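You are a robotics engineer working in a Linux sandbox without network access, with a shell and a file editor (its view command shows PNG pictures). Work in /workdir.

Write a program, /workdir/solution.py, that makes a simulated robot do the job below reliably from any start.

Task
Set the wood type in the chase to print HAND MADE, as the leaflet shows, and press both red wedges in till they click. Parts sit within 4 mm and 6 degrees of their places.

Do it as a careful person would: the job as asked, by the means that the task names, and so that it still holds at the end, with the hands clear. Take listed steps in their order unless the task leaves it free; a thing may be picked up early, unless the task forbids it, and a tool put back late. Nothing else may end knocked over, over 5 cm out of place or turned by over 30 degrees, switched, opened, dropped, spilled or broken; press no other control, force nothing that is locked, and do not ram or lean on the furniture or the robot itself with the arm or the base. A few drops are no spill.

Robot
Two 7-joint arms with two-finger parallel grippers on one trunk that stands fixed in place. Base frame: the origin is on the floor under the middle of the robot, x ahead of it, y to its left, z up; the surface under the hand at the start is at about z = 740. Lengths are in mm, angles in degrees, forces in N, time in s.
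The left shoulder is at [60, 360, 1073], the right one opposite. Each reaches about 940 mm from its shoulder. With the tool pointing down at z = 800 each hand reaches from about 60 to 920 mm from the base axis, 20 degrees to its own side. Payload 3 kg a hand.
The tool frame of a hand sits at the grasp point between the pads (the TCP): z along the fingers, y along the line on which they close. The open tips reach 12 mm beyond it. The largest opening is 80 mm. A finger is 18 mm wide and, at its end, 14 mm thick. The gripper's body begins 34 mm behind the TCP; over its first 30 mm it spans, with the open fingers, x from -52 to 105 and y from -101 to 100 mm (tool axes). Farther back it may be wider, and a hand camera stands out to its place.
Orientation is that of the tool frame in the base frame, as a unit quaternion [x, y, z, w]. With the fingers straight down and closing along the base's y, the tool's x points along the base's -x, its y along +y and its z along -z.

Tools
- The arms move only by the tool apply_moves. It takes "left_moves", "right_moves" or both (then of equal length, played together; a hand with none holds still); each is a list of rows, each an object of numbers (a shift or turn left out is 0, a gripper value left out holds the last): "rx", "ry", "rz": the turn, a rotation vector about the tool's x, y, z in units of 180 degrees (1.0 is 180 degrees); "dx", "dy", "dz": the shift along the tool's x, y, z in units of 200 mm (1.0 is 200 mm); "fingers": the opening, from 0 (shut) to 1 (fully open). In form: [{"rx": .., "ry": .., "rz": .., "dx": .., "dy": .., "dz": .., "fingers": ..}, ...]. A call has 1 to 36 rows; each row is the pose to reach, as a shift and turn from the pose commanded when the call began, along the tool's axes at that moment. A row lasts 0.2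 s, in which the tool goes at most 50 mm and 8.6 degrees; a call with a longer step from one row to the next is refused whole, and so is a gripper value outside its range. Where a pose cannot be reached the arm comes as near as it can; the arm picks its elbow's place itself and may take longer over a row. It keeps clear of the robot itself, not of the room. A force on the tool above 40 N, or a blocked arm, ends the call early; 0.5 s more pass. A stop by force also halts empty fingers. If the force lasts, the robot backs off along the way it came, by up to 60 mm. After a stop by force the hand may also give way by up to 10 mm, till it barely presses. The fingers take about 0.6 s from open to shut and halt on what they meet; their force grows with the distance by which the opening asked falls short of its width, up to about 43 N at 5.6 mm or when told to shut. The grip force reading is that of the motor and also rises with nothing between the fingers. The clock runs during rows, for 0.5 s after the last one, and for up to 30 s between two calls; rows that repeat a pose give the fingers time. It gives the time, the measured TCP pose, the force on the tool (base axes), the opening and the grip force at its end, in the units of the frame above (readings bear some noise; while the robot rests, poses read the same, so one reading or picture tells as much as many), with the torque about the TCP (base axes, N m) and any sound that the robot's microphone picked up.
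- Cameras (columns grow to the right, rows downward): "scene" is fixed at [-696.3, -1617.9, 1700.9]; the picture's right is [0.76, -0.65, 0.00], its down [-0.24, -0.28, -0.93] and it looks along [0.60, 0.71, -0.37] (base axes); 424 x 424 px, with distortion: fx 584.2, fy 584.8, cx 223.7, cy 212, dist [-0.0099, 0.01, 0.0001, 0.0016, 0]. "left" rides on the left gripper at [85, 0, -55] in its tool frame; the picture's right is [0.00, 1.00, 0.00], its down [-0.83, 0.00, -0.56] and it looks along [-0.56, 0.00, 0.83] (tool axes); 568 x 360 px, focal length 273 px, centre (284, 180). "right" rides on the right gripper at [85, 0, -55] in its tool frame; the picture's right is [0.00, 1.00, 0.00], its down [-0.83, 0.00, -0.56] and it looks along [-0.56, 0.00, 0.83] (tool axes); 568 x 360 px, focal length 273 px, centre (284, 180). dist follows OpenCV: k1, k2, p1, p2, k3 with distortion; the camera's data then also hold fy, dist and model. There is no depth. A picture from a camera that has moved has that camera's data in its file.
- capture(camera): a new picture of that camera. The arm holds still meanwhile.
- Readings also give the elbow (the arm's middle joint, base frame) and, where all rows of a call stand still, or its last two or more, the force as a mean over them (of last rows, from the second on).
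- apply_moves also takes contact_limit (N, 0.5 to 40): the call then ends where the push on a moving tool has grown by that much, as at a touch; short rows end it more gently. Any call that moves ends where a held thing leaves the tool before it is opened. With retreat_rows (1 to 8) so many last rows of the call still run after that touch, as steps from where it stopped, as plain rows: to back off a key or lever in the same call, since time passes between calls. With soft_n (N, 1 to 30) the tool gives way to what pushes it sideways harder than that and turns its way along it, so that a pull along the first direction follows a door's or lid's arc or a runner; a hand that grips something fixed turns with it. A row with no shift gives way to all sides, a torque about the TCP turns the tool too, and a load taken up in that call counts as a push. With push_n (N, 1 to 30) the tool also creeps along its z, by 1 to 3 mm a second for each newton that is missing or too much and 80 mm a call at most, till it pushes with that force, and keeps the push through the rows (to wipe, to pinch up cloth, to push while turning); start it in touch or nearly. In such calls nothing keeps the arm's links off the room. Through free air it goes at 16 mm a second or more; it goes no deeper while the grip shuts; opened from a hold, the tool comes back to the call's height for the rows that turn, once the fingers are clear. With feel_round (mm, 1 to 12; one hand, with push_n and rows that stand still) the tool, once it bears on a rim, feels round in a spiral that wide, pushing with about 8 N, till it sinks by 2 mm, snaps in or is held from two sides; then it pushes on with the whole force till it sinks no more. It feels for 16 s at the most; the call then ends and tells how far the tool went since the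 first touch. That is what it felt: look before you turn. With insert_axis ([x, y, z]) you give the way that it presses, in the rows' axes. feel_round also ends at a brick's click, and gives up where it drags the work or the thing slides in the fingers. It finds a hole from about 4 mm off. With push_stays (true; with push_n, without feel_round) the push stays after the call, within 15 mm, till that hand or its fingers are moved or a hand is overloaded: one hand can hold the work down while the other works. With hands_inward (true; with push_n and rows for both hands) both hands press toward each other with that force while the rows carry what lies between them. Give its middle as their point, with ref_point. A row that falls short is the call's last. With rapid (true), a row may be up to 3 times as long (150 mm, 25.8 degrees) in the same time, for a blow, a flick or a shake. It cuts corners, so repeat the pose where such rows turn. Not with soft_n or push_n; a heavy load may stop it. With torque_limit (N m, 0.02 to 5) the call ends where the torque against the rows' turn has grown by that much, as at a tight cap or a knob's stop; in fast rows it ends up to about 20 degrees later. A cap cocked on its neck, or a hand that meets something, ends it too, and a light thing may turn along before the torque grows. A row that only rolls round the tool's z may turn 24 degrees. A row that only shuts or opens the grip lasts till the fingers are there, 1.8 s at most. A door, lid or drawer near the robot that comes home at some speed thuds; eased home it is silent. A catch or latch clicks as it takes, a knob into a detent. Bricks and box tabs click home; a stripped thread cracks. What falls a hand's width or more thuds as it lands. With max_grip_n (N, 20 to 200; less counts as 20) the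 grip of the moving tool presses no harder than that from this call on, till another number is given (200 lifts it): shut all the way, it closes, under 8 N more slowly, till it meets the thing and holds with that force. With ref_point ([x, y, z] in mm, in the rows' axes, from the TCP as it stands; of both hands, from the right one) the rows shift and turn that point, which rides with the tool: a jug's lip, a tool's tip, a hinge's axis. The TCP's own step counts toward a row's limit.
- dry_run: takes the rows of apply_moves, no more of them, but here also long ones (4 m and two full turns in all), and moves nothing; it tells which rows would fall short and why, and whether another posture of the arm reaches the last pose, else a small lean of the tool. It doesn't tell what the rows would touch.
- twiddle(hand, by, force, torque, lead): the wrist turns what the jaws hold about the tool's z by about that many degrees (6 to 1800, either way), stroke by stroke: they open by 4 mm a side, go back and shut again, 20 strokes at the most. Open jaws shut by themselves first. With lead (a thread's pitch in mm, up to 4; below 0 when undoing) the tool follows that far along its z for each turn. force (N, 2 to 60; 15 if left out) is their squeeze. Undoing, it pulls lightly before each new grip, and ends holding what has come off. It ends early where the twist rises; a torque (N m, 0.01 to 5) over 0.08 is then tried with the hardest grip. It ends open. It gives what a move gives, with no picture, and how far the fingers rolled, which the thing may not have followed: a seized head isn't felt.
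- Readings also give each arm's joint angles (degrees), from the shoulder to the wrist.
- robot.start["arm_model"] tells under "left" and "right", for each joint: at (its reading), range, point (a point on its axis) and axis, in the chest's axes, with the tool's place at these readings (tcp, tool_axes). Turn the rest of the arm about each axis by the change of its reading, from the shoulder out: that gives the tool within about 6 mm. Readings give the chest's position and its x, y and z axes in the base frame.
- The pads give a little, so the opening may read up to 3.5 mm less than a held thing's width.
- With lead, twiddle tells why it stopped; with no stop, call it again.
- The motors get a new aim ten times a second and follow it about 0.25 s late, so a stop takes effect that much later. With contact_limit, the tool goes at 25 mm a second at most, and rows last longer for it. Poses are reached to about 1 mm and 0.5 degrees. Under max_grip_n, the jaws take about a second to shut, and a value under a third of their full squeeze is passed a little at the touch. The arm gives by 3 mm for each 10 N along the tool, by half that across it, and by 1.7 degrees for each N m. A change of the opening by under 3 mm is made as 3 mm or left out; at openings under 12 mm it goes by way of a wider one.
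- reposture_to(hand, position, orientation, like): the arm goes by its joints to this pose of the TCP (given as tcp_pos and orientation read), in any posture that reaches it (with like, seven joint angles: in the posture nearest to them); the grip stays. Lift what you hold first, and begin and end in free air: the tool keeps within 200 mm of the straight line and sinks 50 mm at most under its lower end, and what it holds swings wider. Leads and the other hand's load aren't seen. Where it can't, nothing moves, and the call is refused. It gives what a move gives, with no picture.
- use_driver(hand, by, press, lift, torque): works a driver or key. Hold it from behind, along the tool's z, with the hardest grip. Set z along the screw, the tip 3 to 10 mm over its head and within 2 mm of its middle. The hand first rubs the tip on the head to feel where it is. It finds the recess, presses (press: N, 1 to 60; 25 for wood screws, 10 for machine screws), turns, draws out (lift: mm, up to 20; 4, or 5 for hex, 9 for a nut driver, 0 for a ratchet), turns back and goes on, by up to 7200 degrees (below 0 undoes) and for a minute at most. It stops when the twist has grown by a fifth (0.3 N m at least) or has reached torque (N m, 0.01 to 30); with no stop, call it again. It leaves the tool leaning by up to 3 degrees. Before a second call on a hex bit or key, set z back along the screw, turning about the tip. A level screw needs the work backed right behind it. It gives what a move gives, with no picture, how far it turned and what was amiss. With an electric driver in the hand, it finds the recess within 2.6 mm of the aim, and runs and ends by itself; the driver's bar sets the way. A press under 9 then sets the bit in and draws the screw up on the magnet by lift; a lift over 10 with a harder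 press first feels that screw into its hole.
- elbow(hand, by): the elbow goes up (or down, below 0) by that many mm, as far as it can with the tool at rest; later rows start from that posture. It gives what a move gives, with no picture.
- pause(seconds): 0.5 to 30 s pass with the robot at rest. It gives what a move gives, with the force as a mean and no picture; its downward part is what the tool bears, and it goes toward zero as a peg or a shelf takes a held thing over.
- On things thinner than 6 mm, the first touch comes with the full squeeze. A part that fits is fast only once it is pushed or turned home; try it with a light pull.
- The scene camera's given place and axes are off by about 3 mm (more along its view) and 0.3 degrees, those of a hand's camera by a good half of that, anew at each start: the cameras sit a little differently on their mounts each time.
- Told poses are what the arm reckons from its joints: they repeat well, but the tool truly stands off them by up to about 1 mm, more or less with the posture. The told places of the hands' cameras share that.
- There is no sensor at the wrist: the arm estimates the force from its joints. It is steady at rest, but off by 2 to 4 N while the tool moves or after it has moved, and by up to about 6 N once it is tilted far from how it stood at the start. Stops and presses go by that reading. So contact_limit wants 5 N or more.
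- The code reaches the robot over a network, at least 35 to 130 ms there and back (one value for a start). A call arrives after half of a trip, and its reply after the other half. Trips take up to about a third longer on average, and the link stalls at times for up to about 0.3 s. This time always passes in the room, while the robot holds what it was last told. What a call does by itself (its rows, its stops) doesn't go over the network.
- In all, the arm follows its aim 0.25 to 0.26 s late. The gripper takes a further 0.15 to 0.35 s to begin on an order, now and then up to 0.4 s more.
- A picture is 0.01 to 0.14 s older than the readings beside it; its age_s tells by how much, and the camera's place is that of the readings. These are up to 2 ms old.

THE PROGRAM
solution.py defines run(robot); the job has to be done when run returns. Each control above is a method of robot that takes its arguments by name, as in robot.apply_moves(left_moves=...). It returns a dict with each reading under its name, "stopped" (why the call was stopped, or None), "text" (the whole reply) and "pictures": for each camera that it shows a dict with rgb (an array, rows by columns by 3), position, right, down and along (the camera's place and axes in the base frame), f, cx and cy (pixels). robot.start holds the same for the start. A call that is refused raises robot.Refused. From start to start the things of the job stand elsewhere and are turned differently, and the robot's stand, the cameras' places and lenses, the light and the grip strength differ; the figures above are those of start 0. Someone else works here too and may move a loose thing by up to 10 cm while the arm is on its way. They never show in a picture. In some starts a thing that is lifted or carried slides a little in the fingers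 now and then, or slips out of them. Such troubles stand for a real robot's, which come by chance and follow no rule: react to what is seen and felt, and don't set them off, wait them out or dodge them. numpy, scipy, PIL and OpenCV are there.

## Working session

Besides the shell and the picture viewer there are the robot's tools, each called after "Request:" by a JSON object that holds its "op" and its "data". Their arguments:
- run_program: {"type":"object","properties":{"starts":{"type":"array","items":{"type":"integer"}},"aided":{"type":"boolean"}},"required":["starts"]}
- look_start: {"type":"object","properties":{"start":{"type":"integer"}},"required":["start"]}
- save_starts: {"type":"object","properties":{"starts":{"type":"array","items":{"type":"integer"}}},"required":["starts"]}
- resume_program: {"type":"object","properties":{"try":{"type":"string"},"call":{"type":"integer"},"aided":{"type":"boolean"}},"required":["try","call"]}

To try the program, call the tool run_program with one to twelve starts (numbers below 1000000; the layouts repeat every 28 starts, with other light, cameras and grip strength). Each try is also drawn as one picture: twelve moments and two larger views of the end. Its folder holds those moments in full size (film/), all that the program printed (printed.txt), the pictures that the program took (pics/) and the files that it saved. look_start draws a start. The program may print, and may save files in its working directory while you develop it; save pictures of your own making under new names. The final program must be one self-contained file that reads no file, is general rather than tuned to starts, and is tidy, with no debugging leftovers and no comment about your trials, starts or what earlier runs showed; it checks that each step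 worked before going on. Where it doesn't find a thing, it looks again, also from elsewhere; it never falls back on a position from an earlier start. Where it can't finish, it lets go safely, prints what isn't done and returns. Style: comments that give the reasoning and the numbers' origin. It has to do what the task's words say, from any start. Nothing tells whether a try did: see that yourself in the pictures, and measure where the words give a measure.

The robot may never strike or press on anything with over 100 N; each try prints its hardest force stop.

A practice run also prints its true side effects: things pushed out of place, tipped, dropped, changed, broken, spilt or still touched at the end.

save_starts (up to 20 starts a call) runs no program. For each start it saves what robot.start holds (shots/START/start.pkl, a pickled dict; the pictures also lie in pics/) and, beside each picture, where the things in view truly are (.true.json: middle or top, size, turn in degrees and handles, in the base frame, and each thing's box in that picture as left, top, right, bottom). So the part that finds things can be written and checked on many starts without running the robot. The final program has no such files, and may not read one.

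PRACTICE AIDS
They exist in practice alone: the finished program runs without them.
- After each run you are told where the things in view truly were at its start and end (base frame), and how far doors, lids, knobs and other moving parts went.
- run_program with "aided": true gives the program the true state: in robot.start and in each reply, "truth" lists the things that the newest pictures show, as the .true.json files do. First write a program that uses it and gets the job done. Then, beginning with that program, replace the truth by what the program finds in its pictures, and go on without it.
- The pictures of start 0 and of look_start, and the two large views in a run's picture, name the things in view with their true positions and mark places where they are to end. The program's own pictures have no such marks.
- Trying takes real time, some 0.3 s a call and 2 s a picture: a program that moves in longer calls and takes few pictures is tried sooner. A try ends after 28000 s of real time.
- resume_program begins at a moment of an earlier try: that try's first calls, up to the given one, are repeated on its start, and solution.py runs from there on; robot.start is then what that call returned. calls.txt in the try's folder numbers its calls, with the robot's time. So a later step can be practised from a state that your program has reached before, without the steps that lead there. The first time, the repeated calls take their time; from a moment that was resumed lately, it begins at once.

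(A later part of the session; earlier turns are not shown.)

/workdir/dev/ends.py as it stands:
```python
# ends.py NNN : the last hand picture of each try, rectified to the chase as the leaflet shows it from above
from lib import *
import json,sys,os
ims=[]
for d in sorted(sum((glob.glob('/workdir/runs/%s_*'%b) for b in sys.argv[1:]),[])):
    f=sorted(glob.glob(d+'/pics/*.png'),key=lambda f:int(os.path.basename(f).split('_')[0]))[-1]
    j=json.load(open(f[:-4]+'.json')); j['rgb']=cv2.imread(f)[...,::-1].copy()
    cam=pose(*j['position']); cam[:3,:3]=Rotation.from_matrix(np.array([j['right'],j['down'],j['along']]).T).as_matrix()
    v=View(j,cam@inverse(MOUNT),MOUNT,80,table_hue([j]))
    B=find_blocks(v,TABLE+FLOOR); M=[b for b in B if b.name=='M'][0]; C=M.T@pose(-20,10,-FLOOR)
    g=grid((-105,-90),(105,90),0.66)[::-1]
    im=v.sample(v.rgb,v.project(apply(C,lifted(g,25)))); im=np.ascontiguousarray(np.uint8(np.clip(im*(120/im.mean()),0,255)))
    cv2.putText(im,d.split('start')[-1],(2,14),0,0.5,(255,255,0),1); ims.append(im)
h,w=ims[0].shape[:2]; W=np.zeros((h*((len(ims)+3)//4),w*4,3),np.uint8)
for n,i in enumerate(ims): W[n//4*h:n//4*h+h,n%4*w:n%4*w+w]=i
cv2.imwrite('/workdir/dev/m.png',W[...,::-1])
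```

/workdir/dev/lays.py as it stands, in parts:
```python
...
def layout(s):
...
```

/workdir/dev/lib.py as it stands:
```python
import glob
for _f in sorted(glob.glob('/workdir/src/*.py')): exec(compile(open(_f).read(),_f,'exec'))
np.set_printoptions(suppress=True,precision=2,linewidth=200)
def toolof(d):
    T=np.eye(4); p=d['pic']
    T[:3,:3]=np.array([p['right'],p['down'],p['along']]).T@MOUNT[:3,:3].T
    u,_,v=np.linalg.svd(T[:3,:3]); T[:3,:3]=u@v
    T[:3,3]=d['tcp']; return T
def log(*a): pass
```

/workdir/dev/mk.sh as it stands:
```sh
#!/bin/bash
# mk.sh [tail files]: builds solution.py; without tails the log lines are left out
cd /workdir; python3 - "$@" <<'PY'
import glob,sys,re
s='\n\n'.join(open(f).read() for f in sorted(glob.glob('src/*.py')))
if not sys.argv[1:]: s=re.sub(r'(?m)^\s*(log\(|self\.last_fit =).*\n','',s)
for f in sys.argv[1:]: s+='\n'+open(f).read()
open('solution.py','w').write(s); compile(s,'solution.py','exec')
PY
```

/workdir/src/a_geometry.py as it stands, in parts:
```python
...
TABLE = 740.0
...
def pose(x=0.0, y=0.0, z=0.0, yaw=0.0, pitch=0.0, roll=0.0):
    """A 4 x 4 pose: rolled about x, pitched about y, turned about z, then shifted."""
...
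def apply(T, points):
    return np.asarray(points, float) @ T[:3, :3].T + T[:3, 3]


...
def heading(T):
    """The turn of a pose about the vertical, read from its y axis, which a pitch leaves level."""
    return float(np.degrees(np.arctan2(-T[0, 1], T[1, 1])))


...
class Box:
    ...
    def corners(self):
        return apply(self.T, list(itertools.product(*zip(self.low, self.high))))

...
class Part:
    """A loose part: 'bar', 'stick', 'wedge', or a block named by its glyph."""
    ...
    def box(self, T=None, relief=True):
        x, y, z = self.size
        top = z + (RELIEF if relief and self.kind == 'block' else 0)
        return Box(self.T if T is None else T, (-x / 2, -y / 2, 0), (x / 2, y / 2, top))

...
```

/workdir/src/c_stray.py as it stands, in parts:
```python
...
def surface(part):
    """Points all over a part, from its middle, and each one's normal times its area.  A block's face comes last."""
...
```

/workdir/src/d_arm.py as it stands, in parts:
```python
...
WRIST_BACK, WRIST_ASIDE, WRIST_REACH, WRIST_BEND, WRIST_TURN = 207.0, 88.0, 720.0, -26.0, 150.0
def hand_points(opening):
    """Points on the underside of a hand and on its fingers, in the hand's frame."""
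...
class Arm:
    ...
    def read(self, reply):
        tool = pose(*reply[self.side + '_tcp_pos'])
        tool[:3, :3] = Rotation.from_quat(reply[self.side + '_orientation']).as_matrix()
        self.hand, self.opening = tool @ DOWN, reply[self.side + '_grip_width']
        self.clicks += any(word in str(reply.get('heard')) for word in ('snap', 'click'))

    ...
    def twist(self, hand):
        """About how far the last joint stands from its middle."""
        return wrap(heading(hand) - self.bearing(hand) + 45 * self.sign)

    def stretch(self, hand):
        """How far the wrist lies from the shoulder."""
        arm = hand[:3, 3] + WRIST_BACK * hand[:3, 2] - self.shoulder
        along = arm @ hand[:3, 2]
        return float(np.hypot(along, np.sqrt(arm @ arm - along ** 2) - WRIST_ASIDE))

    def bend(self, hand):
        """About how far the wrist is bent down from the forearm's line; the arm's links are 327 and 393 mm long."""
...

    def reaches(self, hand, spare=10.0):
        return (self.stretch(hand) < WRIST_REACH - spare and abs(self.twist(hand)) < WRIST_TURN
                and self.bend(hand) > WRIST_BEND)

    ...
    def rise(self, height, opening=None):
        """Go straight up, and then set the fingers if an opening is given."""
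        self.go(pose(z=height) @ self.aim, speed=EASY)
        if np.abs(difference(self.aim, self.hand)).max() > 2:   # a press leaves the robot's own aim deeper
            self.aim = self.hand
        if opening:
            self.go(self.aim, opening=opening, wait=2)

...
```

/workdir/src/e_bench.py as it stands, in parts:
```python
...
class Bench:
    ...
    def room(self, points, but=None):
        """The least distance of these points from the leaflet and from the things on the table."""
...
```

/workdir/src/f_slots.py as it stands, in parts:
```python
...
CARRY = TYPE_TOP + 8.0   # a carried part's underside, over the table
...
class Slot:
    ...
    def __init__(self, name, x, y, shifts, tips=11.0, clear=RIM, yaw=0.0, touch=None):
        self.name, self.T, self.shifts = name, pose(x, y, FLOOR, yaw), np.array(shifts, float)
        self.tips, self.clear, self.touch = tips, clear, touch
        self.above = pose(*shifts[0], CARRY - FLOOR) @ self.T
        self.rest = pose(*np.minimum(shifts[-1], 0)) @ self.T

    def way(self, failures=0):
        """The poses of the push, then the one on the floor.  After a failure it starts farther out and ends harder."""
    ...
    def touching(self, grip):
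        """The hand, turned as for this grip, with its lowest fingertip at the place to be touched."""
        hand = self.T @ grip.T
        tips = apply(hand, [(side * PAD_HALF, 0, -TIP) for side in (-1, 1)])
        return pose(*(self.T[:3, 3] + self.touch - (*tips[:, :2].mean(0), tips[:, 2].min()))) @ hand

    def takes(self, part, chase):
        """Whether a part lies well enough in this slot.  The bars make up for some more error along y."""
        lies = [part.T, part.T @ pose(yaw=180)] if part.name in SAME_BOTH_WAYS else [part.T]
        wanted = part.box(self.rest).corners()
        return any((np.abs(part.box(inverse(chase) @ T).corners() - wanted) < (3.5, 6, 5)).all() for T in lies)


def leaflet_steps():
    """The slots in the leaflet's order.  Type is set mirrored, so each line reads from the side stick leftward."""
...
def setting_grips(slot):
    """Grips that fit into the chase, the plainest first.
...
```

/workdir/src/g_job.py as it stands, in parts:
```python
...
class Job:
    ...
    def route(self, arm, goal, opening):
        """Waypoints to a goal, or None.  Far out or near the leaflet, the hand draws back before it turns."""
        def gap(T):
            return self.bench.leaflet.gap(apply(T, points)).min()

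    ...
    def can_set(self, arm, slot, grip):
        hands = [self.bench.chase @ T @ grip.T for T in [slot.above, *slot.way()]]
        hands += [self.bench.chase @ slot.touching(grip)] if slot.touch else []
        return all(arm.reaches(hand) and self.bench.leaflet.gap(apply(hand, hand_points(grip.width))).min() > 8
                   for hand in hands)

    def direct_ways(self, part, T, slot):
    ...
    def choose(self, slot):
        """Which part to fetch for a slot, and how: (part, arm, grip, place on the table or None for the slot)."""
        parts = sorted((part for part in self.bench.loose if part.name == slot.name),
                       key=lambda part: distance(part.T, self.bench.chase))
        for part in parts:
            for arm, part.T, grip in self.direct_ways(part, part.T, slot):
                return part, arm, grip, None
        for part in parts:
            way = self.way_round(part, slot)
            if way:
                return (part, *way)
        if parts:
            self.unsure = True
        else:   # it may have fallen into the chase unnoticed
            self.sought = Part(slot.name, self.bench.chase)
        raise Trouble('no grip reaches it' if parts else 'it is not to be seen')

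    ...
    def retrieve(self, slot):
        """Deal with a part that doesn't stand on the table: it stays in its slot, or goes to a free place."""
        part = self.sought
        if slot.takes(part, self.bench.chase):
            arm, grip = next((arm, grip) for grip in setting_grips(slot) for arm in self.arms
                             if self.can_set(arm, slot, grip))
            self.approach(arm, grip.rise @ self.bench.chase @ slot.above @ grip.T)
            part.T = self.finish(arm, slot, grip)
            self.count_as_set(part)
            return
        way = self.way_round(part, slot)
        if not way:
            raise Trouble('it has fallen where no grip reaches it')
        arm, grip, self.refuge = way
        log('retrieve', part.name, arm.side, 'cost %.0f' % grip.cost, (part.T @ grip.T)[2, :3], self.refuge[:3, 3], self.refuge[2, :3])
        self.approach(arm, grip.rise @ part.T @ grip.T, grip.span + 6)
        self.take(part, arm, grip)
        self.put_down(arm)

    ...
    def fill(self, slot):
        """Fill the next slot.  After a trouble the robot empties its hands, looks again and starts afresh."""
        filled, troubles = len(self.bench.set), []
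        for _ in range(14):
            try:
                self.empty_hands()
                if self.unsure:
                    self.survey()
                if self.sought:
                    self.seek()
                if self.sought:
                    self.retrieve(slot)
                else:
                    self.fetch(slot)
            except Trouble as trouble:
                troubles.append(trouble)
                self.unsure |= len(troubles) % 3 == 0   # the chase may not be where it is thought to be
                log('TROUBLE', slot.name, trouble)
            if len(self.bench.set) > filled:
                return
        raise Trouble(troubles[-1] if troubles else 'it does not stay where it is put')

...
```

View /workdir/dev/m.png

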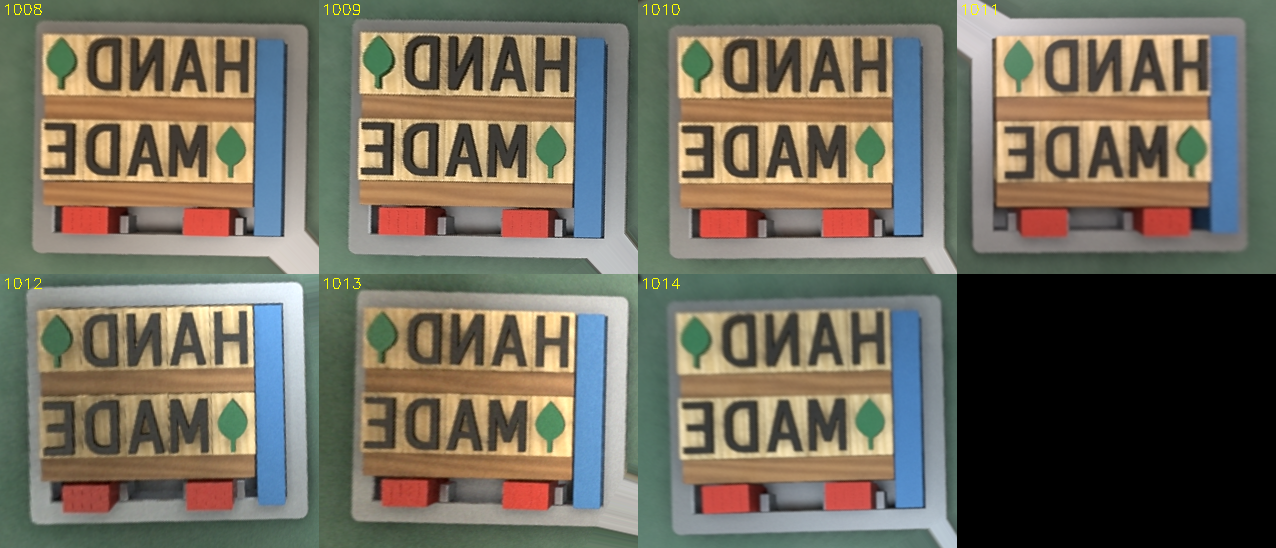

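Request:
{"op": "run_program", "data": {"starts": [1015,1016,1017,1018,1019,1020,1021,1022,1023,1024,1025]}}

```text
start 1015: the program ran to its end; ended at 577 s after 355 calls; force stops 0; side effects: none; picture: runs/023_start1015/film.png
truly, at the start (base frame, mm): iron chase middle [720.0, 12.0, 747.0], turned 46.0 degrees; letter a block middle [521.0, -8.0, 752.0], turned -113.0 degrees; letter n block middle [470.0, -79.0, 752.0], turned 66.0 degrees; letter d block middle [588.0, -151.0, 752.0], turned -94.0 degrees; leaf block middle [595.0, 189.0, 752.0], turned -91.0 degrees; leaf block middle [861.0, -325.0, 752.0], turned -45.0 degrees; letter m block middle [606.0, -413.0, 752.0], turned 173.0 degrees; letter a block middle [777.0, 221.0, 752.0], turned -10.0 degrees; letter d block middle [684.0, -173.0, 752.0], turned -18.0 degrees; letter e block middle [458.0, 110.0, 752.0], turned 9.0 degrees; spacing bar middle [609.0, 302.0, 749.0], turned -61.0 degrees; spacing bar middle [839.0, 346.0, 749.0], turned -54.0 degrees; side stick middle [803.0, -237.0, 749.0], turned 176.0 degrees; locking wedge middle [535.0, -60.0, 750.0], turned -179.0 degrees; locking wedge middle [744.0, -286.0, 750.0], turned -49.0 degrees; letter l block middle [595.0, -301.0, 752.0], turned -93.0 degrees
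truly, at the end (base frame, mm): iron chase middle [723.0, 13.0, 747.0], turned 47.0 degrees; letter h block middle [722.0, 79.0, 757.0], turned -133.0 degrees; letter a block middle [702.0, 59.0, 757.0], turned 47.0 degrees; letter n block middle [683.0, 38.0, 757.0], turned -133.0 degrees; letter d block middle [705.0, -21.0, 757.0], turned 47.0 degrees; leaf block middle [645.0, -3.0, 757.0], turned 47.0 degrees; leaf block middle [763.0, 41.0, 757.0], turned 47.0 degrees; letter m block middle [743.0, 20.0, 757.0], turned 47.0 degrees; letter a block middle [724.0, 0.0, 757.0], turned 47.0 degrees; letter d block middle [664.0, 18.0, 757.0], turned 47.0 degrees; letter e block middle [686.0, -41.0, 757.0], turned 47.0 degrees; spacing bar middle [704.0, 19.0, 754.0], turned 47.0 degrees; spacing bar middle [745.0, -20.0, 754.0], turned 47.0 degrees; side stick middle [771.0, 65.0, 754.0], turned 137.0 degrees; locking wedge middle [731.0, -62.0, 756.0], turned -133.0 degrees; locking wedge middle [785.0, -3.0, 756.0], turned 47.0 degrees
Both wedges have clicked. All is in place.

start 1016: the program ran to its end; ended at 521 s after 343 calls; force stops 0; side effects: none; picture: runs/023_start1016/film.png
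truly, at the start (base frame, mm): iron chase middle [633.0, -50.0, 747.0], turned -90.0 degrees; letter h block middle [802.0, 99.0, 752.0], turned 73.0 degrees; letter a block middle [769.0, -89.0, 752.0], turned 88.0 degrees; letter n block middle [605.0, 112.0, 752.0], turned -50.0 degrees; letter d block middle [834.0, -446.0, 752.0], turned -34.0 degrees; leaf block middle [835.0, 164.0, 752.0], turned -113.0 degrees; leaf block middle [891.0, -306.0, 752.0], turned -169.0 degrees; letter m block middle [616.0, -419.0, 752.0], turned -28.0 degrees; letter a block middle [515.0, 279.0, 752.0], turned -127.0 degrees; letter d block middle [839.0, 2.0, 752.0], turned 76.0 degrees; letter e block middle [766.0, 40.0, 752.0], turned -177.0 degrees; spacing bar middle [672.0, 228.0, 749.0], turned 21.0 degrees; spacing bar middle [763.0, 381.0, 749.0], turned -46.0 degrees; side stick middle [556.0, -249.0, 749.0], turned 142.0 degrees; locking wedge middle [655.0, -209.0, 750.0], turned 157.0 degrees; locking wedge middle [806.0, -198.0, 750.0], turned 109.0 degrees
truly, at the end (base frame, mm): iron chase middle [633.0, -50.0, 747.0], turned -90.0 degrees; letter h block middle [679.0, -98.0, 757.0], turned 90.0 degrees; letter a block middle [623.0, -42.0, 757.0], turned -90.0 degrees; letter n block middle [679.0, -42.0, 757.0], turned -90.0 degrees; letter d block middle [679.0, -14.0, 757.0], turned -90.0 degrees; leaf block middle [623.0, -98.0, 757.0], turned -90.0 degrees; leaf block middle [680.0, 14.0, 757.0], turned -90.0 degrees; letter m block middle [623.0, -70.0, 757.0], turned -90.0 degrees; letter a block middle [679.0, -70.0, 757.0], turned -90.0 degrees; letter d block middle [623.0, -14.0, 757.0], turned -90.0 degrees; letter e block middle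 [623.0, 14.0, 757.0], turned -90.0 degrees; spacing bar middle [651.0, -41.0, 754.0], turned -90.0 degrees; spacing bar middle [595.0, -42.0, 754.0], turned -90.0 degrees; side stick middle [633.0, -121.0, 754.0], turned 180.0 degrees; locking wedge middle [577.0, -1.0, 756.0], turned 90.0 degrees; locking wedge middle [576.0, -81.0, 756.0], turned 90.0 degrees
Both wedges have clicked. All is in place.

start 1017: the program ran to its end; ended at 496 s after 309 calls; force stops 0; side effects: none; picture: runs/023_start1017/film.png
truly, at the start (base frame, mm): iron chase middle [437.0, 26.0, 747.0], turned 62.0 degrees; letter h block middle [595.0, 258.0, 752.0], turned -35.0 degrees; letter a block middle [463.0, -141.0, 752.0], turned -113.0 degrees; letter n block middle [674.0, 34.0, 752.0], turned -65.0 degrees; letter d block middle [711.0, -342.0, 752.0], turned 90.0 degrees; leaf block middle [541.0, 360.0, 752.0], turned -111.0 degrees; leaf block middle [713.0, 113.0, 752.0], turned -58.0 degrees; letter m block middle [666.0, -79.0, 752.0], turned 50.0 degrees; letter a block middle [669.0, 331.0, 752.0], turned 93.0 degrees; letter d block middle [742.0, -150.0, 752.0], turned 152.0 degrees; letter e block middle [479.0, 314.0, 752.0], turned 162.0 degrees; spacing bar middle [684.0, 228.0, 749.0], turned -94.0 degrees; spacing bar middle [794.0, 307.0, 749.0], turned 153.0 degrees; side stick middle [663.0, -232.0, 749.0], turned 120.0 degrees; locking wedge middle [583.0, -57.0, 750.0], turned -113.0 degrees; locking wedge middle [553.0, -215.0, 750.0], turned -123.0 degrees
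truly, at the end (base frame, mm): iron chase middle [437.0, 27.0, 747.0], turned 62.0 degrees; letter h block middle [418.0, 90.0, 757.0], turned 62.0 degrees; letter a block middle [405.0, 66.0, 757.0], turned 62.0 degrees; letter n block middle [392.0, 41.0, 757.0], turned -118.0 degrees; letter d block middle [428.0, -10.0, 757.0], turned 62.0 degrees; leaf block middle [365.0, -8.0, 757.0], turned 62.0 degrees; leaf block middle [468.0, 63.0, 757.0], turned 62.0 degrees; letter m block middle [455.0, 39.0, 757.0], turned 62.0 degrees; letter a block middle [442.0, 14.0, 757.0], turned 62.0 degrees; letter d block middle [379.0, 16.0, 757.0], turned 62.0 degrees; letter e block middle [415.0, -35.0, 757.0], turned 62.0 degrees; spacing bar middle [417.0, 27.0, 754.0], turned -118.0 degrees; spacing bar middle [466.0, 1.0, 754.0], turned 61.0 degrees; side stick middle [470.0, 89.0, 754.0], turned 152.0 degrees; locking wedge middle [463.0, -43.0, 756.0], turned -119.0 degrees; locking wedge middle [501.0, 27.0, 756.0], turned -118.0 degrees
Both wedges have clicked. All is in place.

start 1018: the program ran to its end; ended at 618 s after 375 calls; force stops 0; side effects: none; picture: runs/023_start1018/film.png
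truly, at the start (base frame, mm): iron chase middle [555.0, 23.0, 747.0], turned -29.0 degrees; letter h block middle [616.0, 365.0, 752.0], turned -82.0 degrees; letter a block middle [610.0, -197.0, 752.0], turned 175.0 degrees; letter n block middle [623.0, 192.0, 752.0], turned 73.0 degrees; letter d block middle [780.0, -364.0, 752.0], turned -125.0 degrees; leaf block middle [739.0, 98.0, 752.0], turned 148.0 degrees; leaf block middle [754.0, 8.0, 752.0], turned 127.0 degrees; letter m block middle [699.0, -148.0, 752.0], turned -153.0 degrees; letter a block middle [777.0, 230.0, 752.0], turned -25.0 degrees; letter d block middle [669.0, -244.0, 752.0], turned -143.0 degrees; letter e block middle [819.0, 95.0, 752.0], turned 161.0 degrees; spacing bar middle [751.0, 351.0, 749.0], turned -69.0 degrees; spacing bar middle [860.0, 277.0, 749.0], turned -57.0 degrees; side stick middle [867.0, -362.0, 749.0], turned -68.0 degrees; locking wedge middle [805.0, -107.0, 750.0], turned 69.0 degrees; locking wedge middle [839.0, -24.0, 750.0], turned 10.0 degrees
truly, at the end (base frame, mm): iron chase middle [556.0, 23.0, 747.0], turned -29.0 degrees; letter h block middle [621.0, 40.0, 757.0], turned -29.0 degrees; letter a block middle [596.0, 53.0, 757.0], turned -29.0 degrees; letter n block middle [572.0, 67.0, 757.0], turned -29.0 degrees; letter d block middle [520.0, 32.0, 757.0], turned -29.0 degrees; leaf block middle [593.0, -9.0, 757.0], turned -29.0 degrees; leaf block middle [523.0, 94.0, 757.0], turned -29.0 degrees; letter m block middle [569.0, 4.0, 757.0], turned -29.0 degrees; letter a block middle [544.0, 18.0, 757.0], turned -29.0 degrees; letter d block middle [547.0, 81.0, 757.0], turned -29.0 degrees; letter e block middle [495.0, 45.0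, 757.0], turned -29.0 degrees; spacing bar middle [558.0, 42.0, 754.0], turned -29.0 degrees; spacing bar middle [530.0, -7.0, 754.0], turned -29.0 degrees; side stick middle [619.0, -11.0, 754.0], turned 61.0 degrees; locking wedge middle [486.0, -3.0, 756.0], turned 151.0 degrees; locking wedge middle [556.0, -42.0, 756.0], turned -29.0 degrees
Both wedges have clicked. All is in place.

start 1019: the program ran to its end; ended at 431 s after 292 calls; force stops 0; side effects: none; picture: runs/023_start1019/film.png
truly, at the start (base frame, mm): iron chase middle [440.0, 62.0, 747.0], turned 88.0 degrees; letter h block middle [742.0, 125.0, 752.0], turned 28.0 degrees; letter a block middle [830.0, -284.0, 752.0], turned -79.0 degrees; letter n block middle [703.0, 10.0, 752.0], turned -148.0 degrees; letter d block middle [676.0, -171.0, 752.0], turned -173.0 degrees; leaf block middle [633.0, 399.0, 752.0], turned 107.0 degrees; leaf block middle [787.0, -51.0, 752.0], turned 139.0 degrees; letter m block middle [631.0, -347.0, 752.0], turned 25.0 degrees; letter a block middle [568.0, 353.0, 752.0], turned 178.0 degrees; letter d block middle [482.0, -147.0, 752.0], turned 20.0 degrees; letter e block middle [522.0, 205.0, 752.0], turned 41.0 degrees; spacing bar middle [718.0, 235.0, 749.0], turned 116.0 degrees; spacing bar middle [445.0, 439.0, 749.0], turned -33.0 degrees; side stick middle [617.0, 50.0, 749.0], turned -98.0 degrees; locking wedge middle [731.0, -102.0, 750.0], turned -14.0 degrees; locking wedge middle [481.0, -211.0, 750.0], turned 154.0 degrees
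truly, at the end (base frame, mm): iron chase middle [440.0, 63.0, 747.0], turned 88.0 degrees; letter h block middle [396.0, 112.0, 757.0], turned 88.0 degrees; letter a block middle [450.0, 54.0, 757.0], turned 88.0 degrees; letter n block middle [394.0, 56.0, 757.0], turned -92.0 degrees; letter d block middle [449.0, 26.0, 757.0], turned 88.0 degrees; leaf block middle [452.0, 110.0, 757.0], turned 88.0 degrees; leaf block middle [392.0, 0.0, 757.0], turned 88.0 degrees; letter m block middle [451.0, 82.0, 757.0], turned 88.0 degrees; letter a block middle [395.0, 84.0, 757.0], turned 88.0 degrees; letter d block middle [393.0, 28.0, 757.0], turned 88.0 degrees; letter e block middle [448.0, -2.0, 757.0], turned 88.0 degrees; spacing bar middle [422.0, 55.0, 754.0], turned 88.0 degrees; spacing bar middle [479.0, 52.0, 754.0], turned -92.0 degrees; side stick middle [442.0, 134.0, 754.0], turned -2.0 degrees; locking wedge middle [498.0, 92.0, 756.0], turned 88.0 degrees; locking wedge middle [495.0, 12.0, 756.0], turned 88.0 degrees
Both wedges have clicked. All is in place.

start 1020: the program ran to its end; ended at 618 s after 379 calls; force stops 0; side effects: none; picture: runs/023_start1020/film.png
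truly, at the start (base frame, mm): iron chase middle [550.0, -68.0, 747.0], turned 65.0 degrees; letter h block middle [607.0, 169.0, 752.0], turned 47.0 degrees; letter a block middle [482.0, -296.0, 752.0], turned 174.0 degrees; letter n block middle [682.0, 169.0, 752.0], turned 173.0 degrees; letter d block middle [665.0, -327.0, 752.0], turned 177.0 degrees; leaf block middle [744.0, 168.0, 752.0], turned -21.0 degrees; leaf block middle [598.0, -259.0, 752.0], turned 178.0 degrees; letter m block middle [706.0, -151.0, 752.0], turned -122.0 degrees; letter a block middle [917.0, 185.0, 752.0], turned 85.0 degrees; letter d block middle [768.0, -378.0, 752.0], turned -153.0 degrees; letter e block middle [525.0, 147.0, 752.0], turned 76.0 degrees; spacing bar middle [776.0, 25.0, 749.0], turned 51.0 degrees; spacing bar middle [813.0, 277.0, 749.0], turned 167.0 degrees; side stick middle [630.0, -429.0, 749.0], turned -172.0 degrees; locking wedge middle [849.0, -317.0, 750.0], turned 8.0 degrees; locking wedge middle [777.0, -132.0, 750.0], turned 2.0 degrees
truly, at the end (base frame, mm): iron chase middle [550.0, -67.0, 747.0], turned 65.0 degrees; letter h block middle [529.0, -5.0, 757.0], turned 65.0 degrees; letter a block middle [517.0, -30.0, 757.0], turned 65.0 degrees; letter n block middle [505.0, -56.0, 757.0], turned 65.0 degrees; letter d block middle [493.0, -81.0, 757.0], turned 65.0 degrees; leaf block middle [579.0, -29.0, 757.0], turned 65.0 degrees; leaf block middle [481.0, -106.0, 757.0], turned 65.0 degrees; letter m block middle [567.0, -54.0, 757.0], turned 65.0 degrees; letter a block middle [555.0, -80.0, 757.0], turned 65.0 degrees; letter d block middle [543.0, -105.0, 757.0], turned 65.0 degrees; letter e block middle [531.0,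 -130.0, 757.0], turned 65.0 degrees; spacing bar middle [530.0, -68.0, 754.0], turned 65.0 degrees; spacing bar middle [581.0, -92.0, 754.0], turned 64.0 degrees; side stick middle [580.0, -3.0, 754.0], turned -25.0 degrees; locking wedge middle [614.0, -64.0, 756.0], turned 64.0 degrees; locking wedge middle [580.0, -136.0, 756.0], turned 64.0 degrees
Both wedges have clicked. All is in place.

start 1021: the program ran to its end; ended at 590 s after 376 calls; force stops 0; side effects: none; picture: runs/023_start1021/film.png
truly, at the start (base frame, mm): iron chase middle [636.0, -22.0, 747.0], turned -95.0 degrees; letter h block middle [833.0, 130.0, 752.0], turned 8.0 degrees; letter a block middle [522.0, -264.0, 752.0], turned -136.0 degrees; letter n block middle [500.0, 126.0, 752.0], turned -56.0 degrees; letter d block middle [657.0, -325.0, 752.0], turned -160.0 degrees; leaf block middle [609.0, 183.0, 752.0], turned -38.0 degrees; leaf block middle [503.0, -69.0, 752.0], turned -26.0 degrees; letter m block middle [595.0, -264.0, 752.0], turned 54.0 degrees; letter a block middle [806.0, 1.0, 752.0], turned 16.0 degrees; letter d block middle [433.0, -278.0, 752.0], turned 54.0 degrees; letter e block middle [719.0, 216.0, 752.0], turned 156.0 degrees; spacing bar middle [494.0, 325.0, 749.0], turned -23.0 degrees; spacing bar middle [869.0, 210.0, 749.0], turned 172.0 degrees; side stick middle [799.0, -340.0, 749.0], turned -73.0 degrees; locking wedge middle [743.0, -206.0, 750.0], turned -58.0 degrees; locking wedge middle [802.0, -154.0, 750.0], turned 29.0 degrees
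truly, at the end (base frame, mm): iron chase middle [637.0, -22.0, 747.0], turned -95.0 degrees; letter h block middle [679.0, -73.0, 757.0], turned -95.0 degrees; letter a block middle [628.0, -13.0, 757.0], turned -95.0 degrees; letter n block middle [684.0, -17.0, 757.0], turned -95.0 degrees; letter d block middle [686.0, 11.0, 757.0], turned -95.0 degrees; leaf block middle [623.0, -68.0, 757.0], turned -95.0 degrees; leaf block middle [688.0, 39.0, 757.0], turned -95.0 degrees; letter m block middle [625.0, -40.0, 757.0], turned -95.0 degrees; letter a block middle [681.0, -45.0, 757.0], turned -95.0 degrees; letter d block middle [630.0, 15.0, 757.0], turned -95.0 degrees; letter e block middle [633.0, 43.0, 757.0], turned -95.0 degrees; spacing bar middle [600.0, -10.0, 754.0], turned -95.0 degrees; spacing bar middle [656.0, -15.0, 754.0], turned 85.0 degrees; side stick middle [631.0, -93.0, 754.0], turned -5.0 degrees; locking wedge middle [578.0, -48.0, 756.0], turned -94.0 degrees; locking wedge middle [585.0, 32.0, 756.0], turned 84.0 degrees
Both wedges have clicked. All is in place.

start 1022: the program ran to its end; ended at 538 s after 345 calls; force stops 0; side effects: none; picture: runs/023_start1022/film.png
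truly, at the start (base frame, mm): iron chase middle [609.0, 19.0, 747.0], turned -117.0 degrees; letter h block middle [798.0, 227.0, 752.0], turned -130.0 degrees; letter a block middle [641.0, -198.0, 752.0], turned 99.0 degrees; letter n block middle [592.0, 242.0, 752.0], turned 76.0 degrees; letter d block middle [840.0, -79.0, 752.0], turned -154.0 degrees; leaf block middle [511.0, 280.0, 752.0], turned 163.0 degrees; leaf block middle [771.0, -202.0, 752.0], turned 68.0 degrees; letter m block middle [769.0, -95.0, 752.0], turned 138.0 degrees; letter a block middle [911.0, 353.0, 752.0], turned -97.0 degrees; letter d block middle [799.0, 78.0, 752.0], turned 161.0 degrees; letter e block middle [855.0, 92.0, 752.0], turned -172.0 degrees; spacing bar middle [700.0, 316.0, 749.0], turned -28.0 degrees; spacing bar middle [809.0, 341.0, 749.0], turned -76.0 degrees; side stick middle [903.0, -227.0, 749.0], turned 4.0 degrees; locking wedge middle [841.0, -177.0, 750.0], turned -145.0 degrees; locking wedge middle [766.0, -313.0, 750.0], turned 46.0 degrees
truly, at the end (base frame, mm): iron chase middle [608.0, 18.0, 747.0], turned -117.0 degrees; letter h block middle [628.0, -45.0, 757.0], turned -117.0 degrees; letter a block middle [640.0, -20.0, 757.0], turned -117.0 degrees; letter n block middle [653.0, 5.0, 757.0], turned 63.0 degrees; letter d block middle [616.0, 55.0, 757.0], turned -117.0 degrees; leaf block middle [679.0, 55.0, 757.0], turned -117.0 degrees; leaf block middle [578.0, -20.0, 757.0], turned -117.0 degrees; letter m block middle [590.0, 5.0, 757.0], turned -117.0 degrees; letter a block middle [603.0, 30.0, 757.0], turned -117.0 degrees; letter d block middle [666.0, 30.0, 757.0], turned -117.0 degrees; letter e block middle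 [629.0, 80.0, 757.0], turned -117.0 degrees; spacing bar middle [628.0, 17.0, 754.0], turned -117.0 degrees; spacing bar middle [578.0, 43.0, 754.0], turned -117.0 degrees; side stick middle [577.0, -46.0, 754.0], turned -27.0 degrees; locking wedge middle [580.0, 87.0, 756.0], turned -117.0 degrees; locking wedge middle [544.0, 16.0, 756.0], turned 63.0 degrees
Both wedges have clicked. All is in place.

start 1023: the program ran to its end; ended at 548 s after 355 calls; force stops 0; side effects: none; picture: runs/023_start1023/film.png
truly, at the start (base frame, mm): iron chase middle [646.0, 51.0, 747.0], turned -91.0 degrees; letter h block middle [791.0, 408.0, 752.0], turned -179.0 degrees; letter a block middle [447.0, -54.0, 752.0], turned 174.0 degrees; letter n block middle [809.0, 175.0, 752.0], turned -9.0 degrees; letter d block middle [585.0, -171.0, 752.0], turned 172.0 degrees; leaf block middle [585.0, 207.0, 752.0], turned 8.0 degrees; leaf block middle [408.0, -214.0, 752.0], turned -113.0 degrees; letter m block middle [763.0, 20.0, 752.0], turned 5.0 degrees; letter a block middle [779.0, 109.0, 752.0], turned -146.0 degrees; letter d block middle [673.0, -218.0, 752.0], turned 60.0 degrees; letter e block middle [489.0, 24.0, 752.0], turned -62.0 degrees; spacing bar middle [680.0, 317.0, 749.0], turned 169.0 degrees; spacing bar middle [647.0, 464.0, 749.0], turned 71.0 degrees; side stick middle [674.0, -116.0, 749.0], turned -131.0 degrees; locking wedge middle [788.0, -56.0, 750.0], turned 46.0 degrees; locking wedge middle [539.0, -319.0, 750.0], turned -43.0 degrees
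truly, at the end (base frame, mm): iron chase middle [646.0, 51.0, 747.0], turned -91.0 degrees; letter h block middle [691.0, 5.0, 757.0], turned 90.0 degrees; letter a block middle [636.0, 61.0, 757.0], turned -90.0 degrees; letter n block middle [692.0, 61.0, 757.0], turned -91.0 degrees; letter d block middle [692.0, 89.0, 757.0], turned -91.0 degrees; leaf block middle [692.0, 117.0, 757.0], turned -91.0 degrees; leaf block middle [635.0, 5.0, 757.0], turned -90.0 degrees; letter m block middle [635.0, 33.0, 757.0], turned -90.0 degrees; letter a block middle [692.0, 33.0, 757.0], turned -90.0 degrees; letter d block middle [636.0, 89.0, 757.0], turned -90.0 degrees; letter e block middle [636.0, 117.0, 757.0], turned -90.0 degrees; spacing bar middle [664.0, 61.0, 754.0], turned 89.0 degrees; spacing bar middle [607.0, 62.0, 754.0], turned 89.0 degrees; side stick middle [646.0, -19.0, 754.0], turned 180.0 degrees; locking wedge middle [589.0, 101.0, 756.0], turned 89.0 degrees; locking wedge middle [589.0, 21.0, 756.0], turned -90.0 degrees
Both wedges have clicked. All is in place.

start 1024: the program ran to its end; ended at 579 s after 357 calls; force stops 0; side effects: none; picture: runs/023_start1024/film.png
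truly, at the start (base frame, mm): iron chase middle [738.0, 86.0, 747.0], turned 174.0 degrees; letter h block middle [906.0, 289.0, 752.0], turned -150.0 degrees; letter a block middle [451.0, 9.0, 752.0], turned -174.0 degrees; letter n block middle [597.0, 137.0, 752.0], turned 147.0 degrees; letter d block middle [605.0, -73.0, 752.0], turned -151.0 degrees; leaf block middle [562.0, 231.0, 752.0], turned 42.0 degrees; leaf block middle [728.0, -123.0, 752.0], turned 172.0 degrees; letter m block middle [571.0, 70.0, 752.0], turned -176.0 degrees; letter a block middle [662.0, 384.0, 752.0], turned 98.0 degrees; letter d block middle [807.0, -73.0, 752.0], turned 102.0 degrees; letter e block middle [632.0, 468.0, 752.0], turned 25.0 degrees; spacing bar middle [436.0, 174.0, 749.0], turned 149.0 degrees; spacing bar middle [794.0, 377.0, 749.0], turned -101.0 degrees; side stick middle [521.0, -354.0, 749.0], turned -58.0 degrees; locking wedge middle [733.0, -284.0, 750.0], turned -150.0 degrees; locking wedge middle [737.0, -42.0, 750.0], turned 83.0 degrees
truly, at the end (base frame, mm): iron chase middle [738.0, 85.0, 747.0], turned 174.0 degrees; letter h block middle [687.0, 44.0, 757.0], turned 174.0 degrees; letter a block middle [715.0, 41.0, 757.0], turned 174.0 degrees; letter n block middle [743.0, 38.0, 757.0], turned 174.0 degrees; letter d block middle [770.0, 35.0, 757.0], turned 174.0 degrees; leaf block middle [693.0, 100.0, 757.0], turned 174.0 degrees; leaf block middle [798.0, 32.0, 757.0], turned 174.0 degrees; letter m block middle [720.0, 97.0, 757.0], turned 174.0 degrees; letter a block middle [748.0, 94.0, 757.0], turned 174.0 degrees; letter d block middle [776.0, 91.0, 757.0], turned 174.0 degrees; letter e block middle [804.0,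 88.0, 757.0], turned 174.0 degrees; spacing bar middle [751.0, 122.0, 754.0], turned 174.0 degrees; spacing bar middle [745.0, 66.0, 754.0], turned 174.0 degrees; side stick middle [668.0, 92.0, 754.0], turned -95.0 degrees; locking wedge middle [713.0, 145.0, 756.0], turned 175.0 degrees; locking wedge middle [792.0, 136.0, 756.0], turned -6.0 degrees
Both wedges have clicked. All is in place.

start 1025: the program ran to its end; ended at 555 s after 355 calls; force stops 0; side effects: none; picture: runs/023_start1025/film.png
truly, at the start (base frame, mm): iron chase middle [546.0, 30.0, 747.0], turned 154.0 degrees; letter h block middle [713.0, -32.0, 752.0], turned -54.0 degrees; letter a block middle [749.0, 34.0, 752.0], turned -159.0 degrees; letter n block middle [837.0, 184.0, 752.0], turned -95.0 degrees; letter d block middle [543.0, -146.0, 752.0], turned 151.0 degrees; leaf block middle [597.0, 376.0, 752.0], turned 150.0 degrees; leaf block middle [771.0, -206.0, 752.0], turned -28.0 degrees; letter m block middle [841.0, -32.0, 752.0], turned -55.0 degrees; letter a block middle [544.0, 291.0, 752.0], turned 156.0 degrees; letter d block middle [560.0, -232.0, 752.0], turned -88.0 degrees; letter e block middle [714.0, 276.0, 752.0], turned -133.0 degrees; spacing bar middle [855.0, 460.0, 749.0], turned 67.0 degrees; spacing bar middle [860.0, 318.0, 749.0], turned 16.0 degrees; side stick middle [926.0, -290.0, 749.0], turned 163.0 degrees; locking wedge middle [801.0, -92.0, 750.0], turned 4.0 degrees; locking wedge middle [646.0, -195.0, 750.0], turned -117.0 degrees
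truly, at the end (base frame, mm): iron chase middle [544.0, 28.0, 747.0], turned 155.0 degrees; letter h block middle [482.0, 6.0, 757.0], turned -25.0 degrees; letter a block middle [507.0, -5.0, 757.0], turned 155.0 degrees; letter n block middle [532.0, -17.0, 757.0], turned 155.0 degrees; letter d block middle [558.0, -29.0, 757.0], turned 155.0 degrees; leaf block middle [506.0, 57.0, 757.0], turned 155.0 degrees; leaf block middle [583.0, -41.0, 757.0], turned 155.0 degrees; letter m block middle [531.0, 45.0, 757.0], turned 155.0 degrees; letter a block middle [556.0, 33.0, 757.0], turned 155.0 degrees; letter d block middle [582.0, 21.0, 757.0], turned 155.0 degrees; letter e block middle [607.0, 10.0, 757.0], turned 155.0 degrees; spacing bar middle [569.0, 58.0, 754.0], turned 155.0 degrees; spacing bar middle [544.0, 8.0, 754.0], turned 155.0 degrees; side stick middle [480.0, 58.0, 754.0], turned -115.0 degrees; locking wedge middle [540.0, 92.0, 756.0], turned -25.0 degrees; locking wedge middle [613.0, 58.0, 756.0], turned -25.0 degrees
Both wedges have clicked. All is in place.
```

```bash
cd /workdir/dev && python3 ends.py 023; cd ..; for d in runs/02[23]_*; do echo -n "$(basename $d): "; cut -d' ' -f4- $d/calls.txt | grep -vxE "apply_moves|capture|reposture_to" | cut -c1-70 | sort | uniq -c | tr '\n' ';' | cut -c1-200; echo; done | head -20
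```

```text
022_start1008: 
022_start1009: 
022_start1010: 
022_start1011: 
022_start1012: 
022_start1013: 
022_start1014: 
023_start1015: 
023_start1016: 
023_start1017: 
023_start1018: 
023_start1019: 
023_start1020: 
023_start1021: 
023_start1022: 
023_start1023: 
023_start1024: 
023_start1025: 
```

View /workdir/dev/m.png

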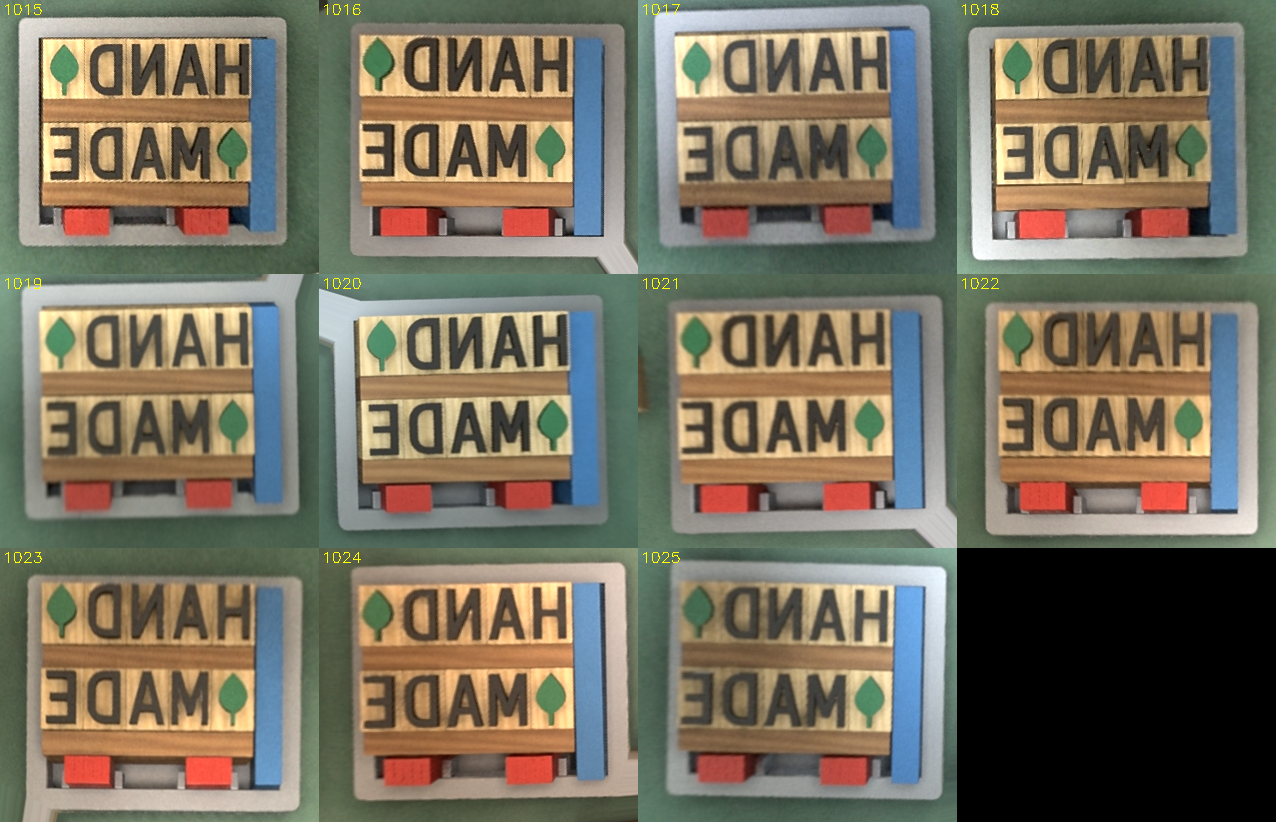

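```bash
cd /workdir && python3 - <<'E'
def rep(p,a,b):
    s=open(p).read(); assert s.count(a)==1,(p,a,s.count(a)); open(p,'w').write(s.replace(a,b))
g='src/g_job.py'
rep(g,'''                troubles.append(trouble)
''','''                print('Trouble with the %s: %s' % (slot.name, trouble))
                troubles.append(trouble)
''')
rep(g,'''        part = self.sought
        if slot.takes(part, self.bench.chase):
            arm, grip = next((arm, grip) for grip in setting_grips(slot) for arm in self.arms
                             if self.can_set(arm, slot, grip))
''','''        part = self.sought
        ways = [(arm, grip) for grip in setting_grips(slot) for arm in self.arms if self.can_set(arm, slot, grip)]
        if ways and slot.takes(part, self.bench.chase):
            arm, grip = ways[0]
''')
E
cat dev/plan.py; cat dev/lays.py | head -30
```

```text
from lays import *
for s in map(int,sys.argv[1:]) if sys.argv[1:] else range(28):
    j=layout(s); b=j.bench; C=b.chase
    out=[]; t=time.time()
    for slot in leaflet_steps():
        try:
            part,arm,grip,place=j.choose(slot); o=''
            def check(goal):
                arm.aim=arm.rest; arm.load=None
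                if j.route(arm,grip.rise@part.T@grip.T,grip.span+6) is None: out.append('NOROUTE0')
                arm.aim=pose(z=CARRY)@part.T@grip.T; arm.load=part,grip
                if j.route(arm,goal@grip.T,grip.span+6) is None: out.append('NOROUTE')
                arm.load=None
            if place is not None:
                check(pose(z=CARRY)@place)
                H=part.T@grip.T; o='%s%d[p%.0f r%.0f l%.1f]>'%(arm.side[0],grip.cost,np.degrees(np.arcsin(-H[2,0])),np.degrees(np.arcsin(H[2,1])),j.leeway(arm,part,part.T,grip)); part.T=place; part,arm,grip,place=j.choose(slot)
            if o: out.append(slot.name+':'+o+'%s%d'%(arm.side[0],grip.cost))
            b.loose.remove(part); check(C@slot.above)
        except Trouble as e:
            if 'seen' not in str(e): out.append(slot.name+':FAIL'+str([p.T[:2,3].round().tolist() for p in b.loose if p.name==slot.name]))
    print(s,'%.0fs'%(time.time()-t),C[:2,3].round(),round(heading(C)),' '.join(out))
from ft import *
import os
def layout(s):
    V,parts,C=startviews(s); st=pickle.load(open(f'/workdir/shots/{s}/start.pkl','rb'))
    class R: start=st
    j=Job(R); b=j.bench; b.chase=C; b.loose=parts; fn=f'/tmp/lay{s}.pkl'
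    if not os.path.exists(fn):
        L=find_leaflet([v for _,v in V]); ex=[]
        for v in V:
            for f in find_blocks(v[1],TABLE):
                if f.score>0.8 and not any(same_thing(f,p) for p in parts+ex) and on_table(v[1],f): ex.append(f)
        pickle.dump((L.T,[(f.name,f.T) for f in ex]),open(fn,'wb'))
    T,ex=pickle.load(open(fn,'rb')); parts+=[Part(*e) for e in ex]
    b.leaflet=Box(T,(0,-LEAFLET_HALF,-150),(300,LEAFLET_HALF,300)); return j
```

```bash
cd /workdir/dev && cat > plan2.py <<'E'
# the planner on shuffled layouts: each part keeps near its place (or swaps with another), with a new turn
from lays import *
seed=int(sys.argv[1]); rnd=np.random.default_rng(seed); fails=0; n=0
for s in range(28):
  for rep in range(int(sys.argv[2])):
    j=layout(s); b=j.bench
    o=layout(int(rnd.integers(28))).bench
    b.chase=pose(*(b.chase[:2,3]+rnd.uniform(-15,15,2)),TABLE,rnd.uniform(-180,180)); C=b.chase
    old,b.loose=b.loose,[]
    for p in sorted(old,key=lambda p:-p.size[0]):
        for k in range(300):
            T=pose(*(p.T[:2,3]+rnd.uniform(-1,1,2)*(25+k)),TABLE,rnd.uniform(-180,180))
            sh=min(np.hypot(T[0,3]-60,T[1,3]-y) for y in (360,-360))
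            if sh<865 and T[0,3]>350 and b.room(apply(T@pose(z=10),surface(p)[0]))>16: break
        b.loose.append(Part(p.name,T))
    out=[]; n+=1
    for slot in leaflet_steps():
        try:
            part,arm,grip,place=j.choose(slot)
            def check(goal):
                arm.aim=arm.rest; arm.load=None
                if j.route(arm,grip.rise@part.T@grip.T,grip.span+6) is None: out.append(slot.name+':NOROUTE0')
                arm.aim=pose(z=CARRY)@part.T@grip.T; arm.load=part,grip
                if j.route(arm,goal@grip.T,grip.span+6) is None: out.append(slot.name+':NOROUTE')
                arm.load=None
            if place is not None:
                check(pose(z=CARRY)@place); part.T=place; part,arm,grip,place=j.choose(slot)
            b.loose.remove(part); check(C@slot.above)
        except Trouble as e:
            if 'seen' not in str(e):
                cs=any(j.can_set(a,slot,g) for g in setting_grips(slot) for a in j.arms)
                out.append(slot.name+(':FAIL' if cs else ':NOSET')+str([(*p.T[:2,3].round().tolist(),round(heading(p.T)),round(b.leaflet.gap(p.box().corners()).min())) for p in b.loose if p.name==slot.name]))
    if out: fails+=1; print(s,C[:2,3].round(),round(heading(C)),' '.join(out)[:200],flush=True)
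print(fails,'of',n)
E
timeout 560 python3 plan2.py 1 2 > /tmp/p1.txt 2>&1 & cd /workdir/dev; timeout 560 python3 plan2.py 2 2 > /tmp/p2.txt 2>&1; wait; tail -25 /tmp/p1.txt; tail -25 /tmp/p2.txt
```

```text
7 [723.   9.] 144 wedge:NOSET[(514.0, -42.0, -66, 327), (729.0, -287.0, -6, 144)]
12 [563. -60.] -29 A:FAIL[(901.0, 176.0, -73, 21)]
16 [736.  86.] -13 stick:NOSET[(510.0, -374.0, 135, 307)]
3 of 56
0 of 56
```

```bash
cd /workdir/dev && cat > x18.py <<'E'
from lays import *
def why(j,slot):
    res=[]
    for g in setting_grips(slot):
        for a in j.arms:
            hands=[j.bench.chase@T@g.T for T in [slot.above,*slot.way()]]+([j.bench.chase@slot.touching(g)] if slot.touch else [])
            m=(WRIST_REACH-10-max(a.stretch(h) for h in hands), WRIST_TURN-max(abs(a.twist(h)) for h in hands), min(a.bend(h) for h in hands)-WRIST_BEND, min(j.bench.leaflet.gap(apply(h,hand_points(g.width))).min() for h in hands)-8)
            res.append((min(m),a.side,round(g.cost),np.round(m)))
    return max(res,key=lambda r:r[0])
for s in (7,16):
    j=layout(s); P=j.bench.chase[:2,3].copy()
    for yaw in range(-180,180,15):
        j.bench.chase=pose(*P,TABLE,yaw)
        bad=[(k,sl.name,*why(j,sl)[1:]) for k,sl in enumerate(leaflet_steps()) if not any(j.can_set(a,sl,g) for g in setting_grips(sl) for a in j.arms)]
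        if bad: print(s,P.round(),yaw,bad)
E
python3 x18.py | cut -c1-260
```

```text
7 [720.  12.] -135 [(5, 'leaf', 'right', 30, array([ -1., 122.,  69.,  40.]))]
7 [720.  12.] 135 [(13, 'wedge', 'right', 32, array([ -1., 123.,  67.,  38.]))]
7 [720.  12.] 150 [(13, 'wedge', 'left', 32, array([-5., 98., 88., 32.]))]
16 [738.  86.] -30 [(0, 'stick', 'left', 39, array([-3., 21., 87., 22.]))]
16 [738.  86.] -15 [(0, 'stick', 'left', 34, array([-4., 10., 88., -5.]))]
```

```bash
cd /workdir && grep -n "reaches(" src/*.py | cut -c1-150 && python3 - <<'E'
def rep(p,a,b):
    s=open(p).read(); assert s.count(a)==1,(p,a,s.count(a)); open(p,'w').write(s.replace(a,b))
g='src/g_job.py'
rep(g,'''        return all(arm.reaches(hand) and self.bench.leaflet.gap(apply(hand, hand_points(grip.width))).min() > 8
                   for hand in hands)
''','''        spare = 2 if slot.far else 10   # near its full stretch an arm follows less well, so that is a last resort
        return all(arm.reaches(hand, spare) and self.bench.leaflet.gap(apply(hand, hand_points(grip.width))).min() > 8
                   for hand in hands)
''')
rep(g,'''        if parts:
            self.unsure = True
''','''        if parts:
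            self.unsure = slot.far = True
''')
rep('src/f_slots.py','''        self.tips, self.clear, self.touch = tips, clear, touch
''','''        self.tips, self.clear, self.touch = tips, clear, touch
        self.far = False   # whether no grip has been found for it at an easy reach
''')
rep('src/d_arm.py','def reaches(self, hand, spare=10.0):','def reaches(self, hand, spare):')
E
cd dev; sed -i 's/^        bad=\[/        SL=leaflet_steps()\n        for sl in SL: sl.far=True\n        bad=[/; s/enumerate(leaflet_steps()) if/enumerate(SL) if/' x18.py; python3 x18.py | cut -c1-200; cd ..; dev/mk.sh; awk 'length>120 {print FILENAME": "FNR": "length}' solution.py; cp -r src old/src_v19
```

```text
src/d_arm.py:75:    def reaches(self, hand, spare=10.0):
src/g_job.py:117:        if points[:, 2].min() < TABLE + 2 or not (arm.reaches(hand, 5) and arm.reaches(grip.rise @ hand, 5)):
src/g_job.py:124:        return all(arm.reaches(hand) and self.bench.leaflet.gap(apply(hand, hand_points(grip.width))).min() > 8
```

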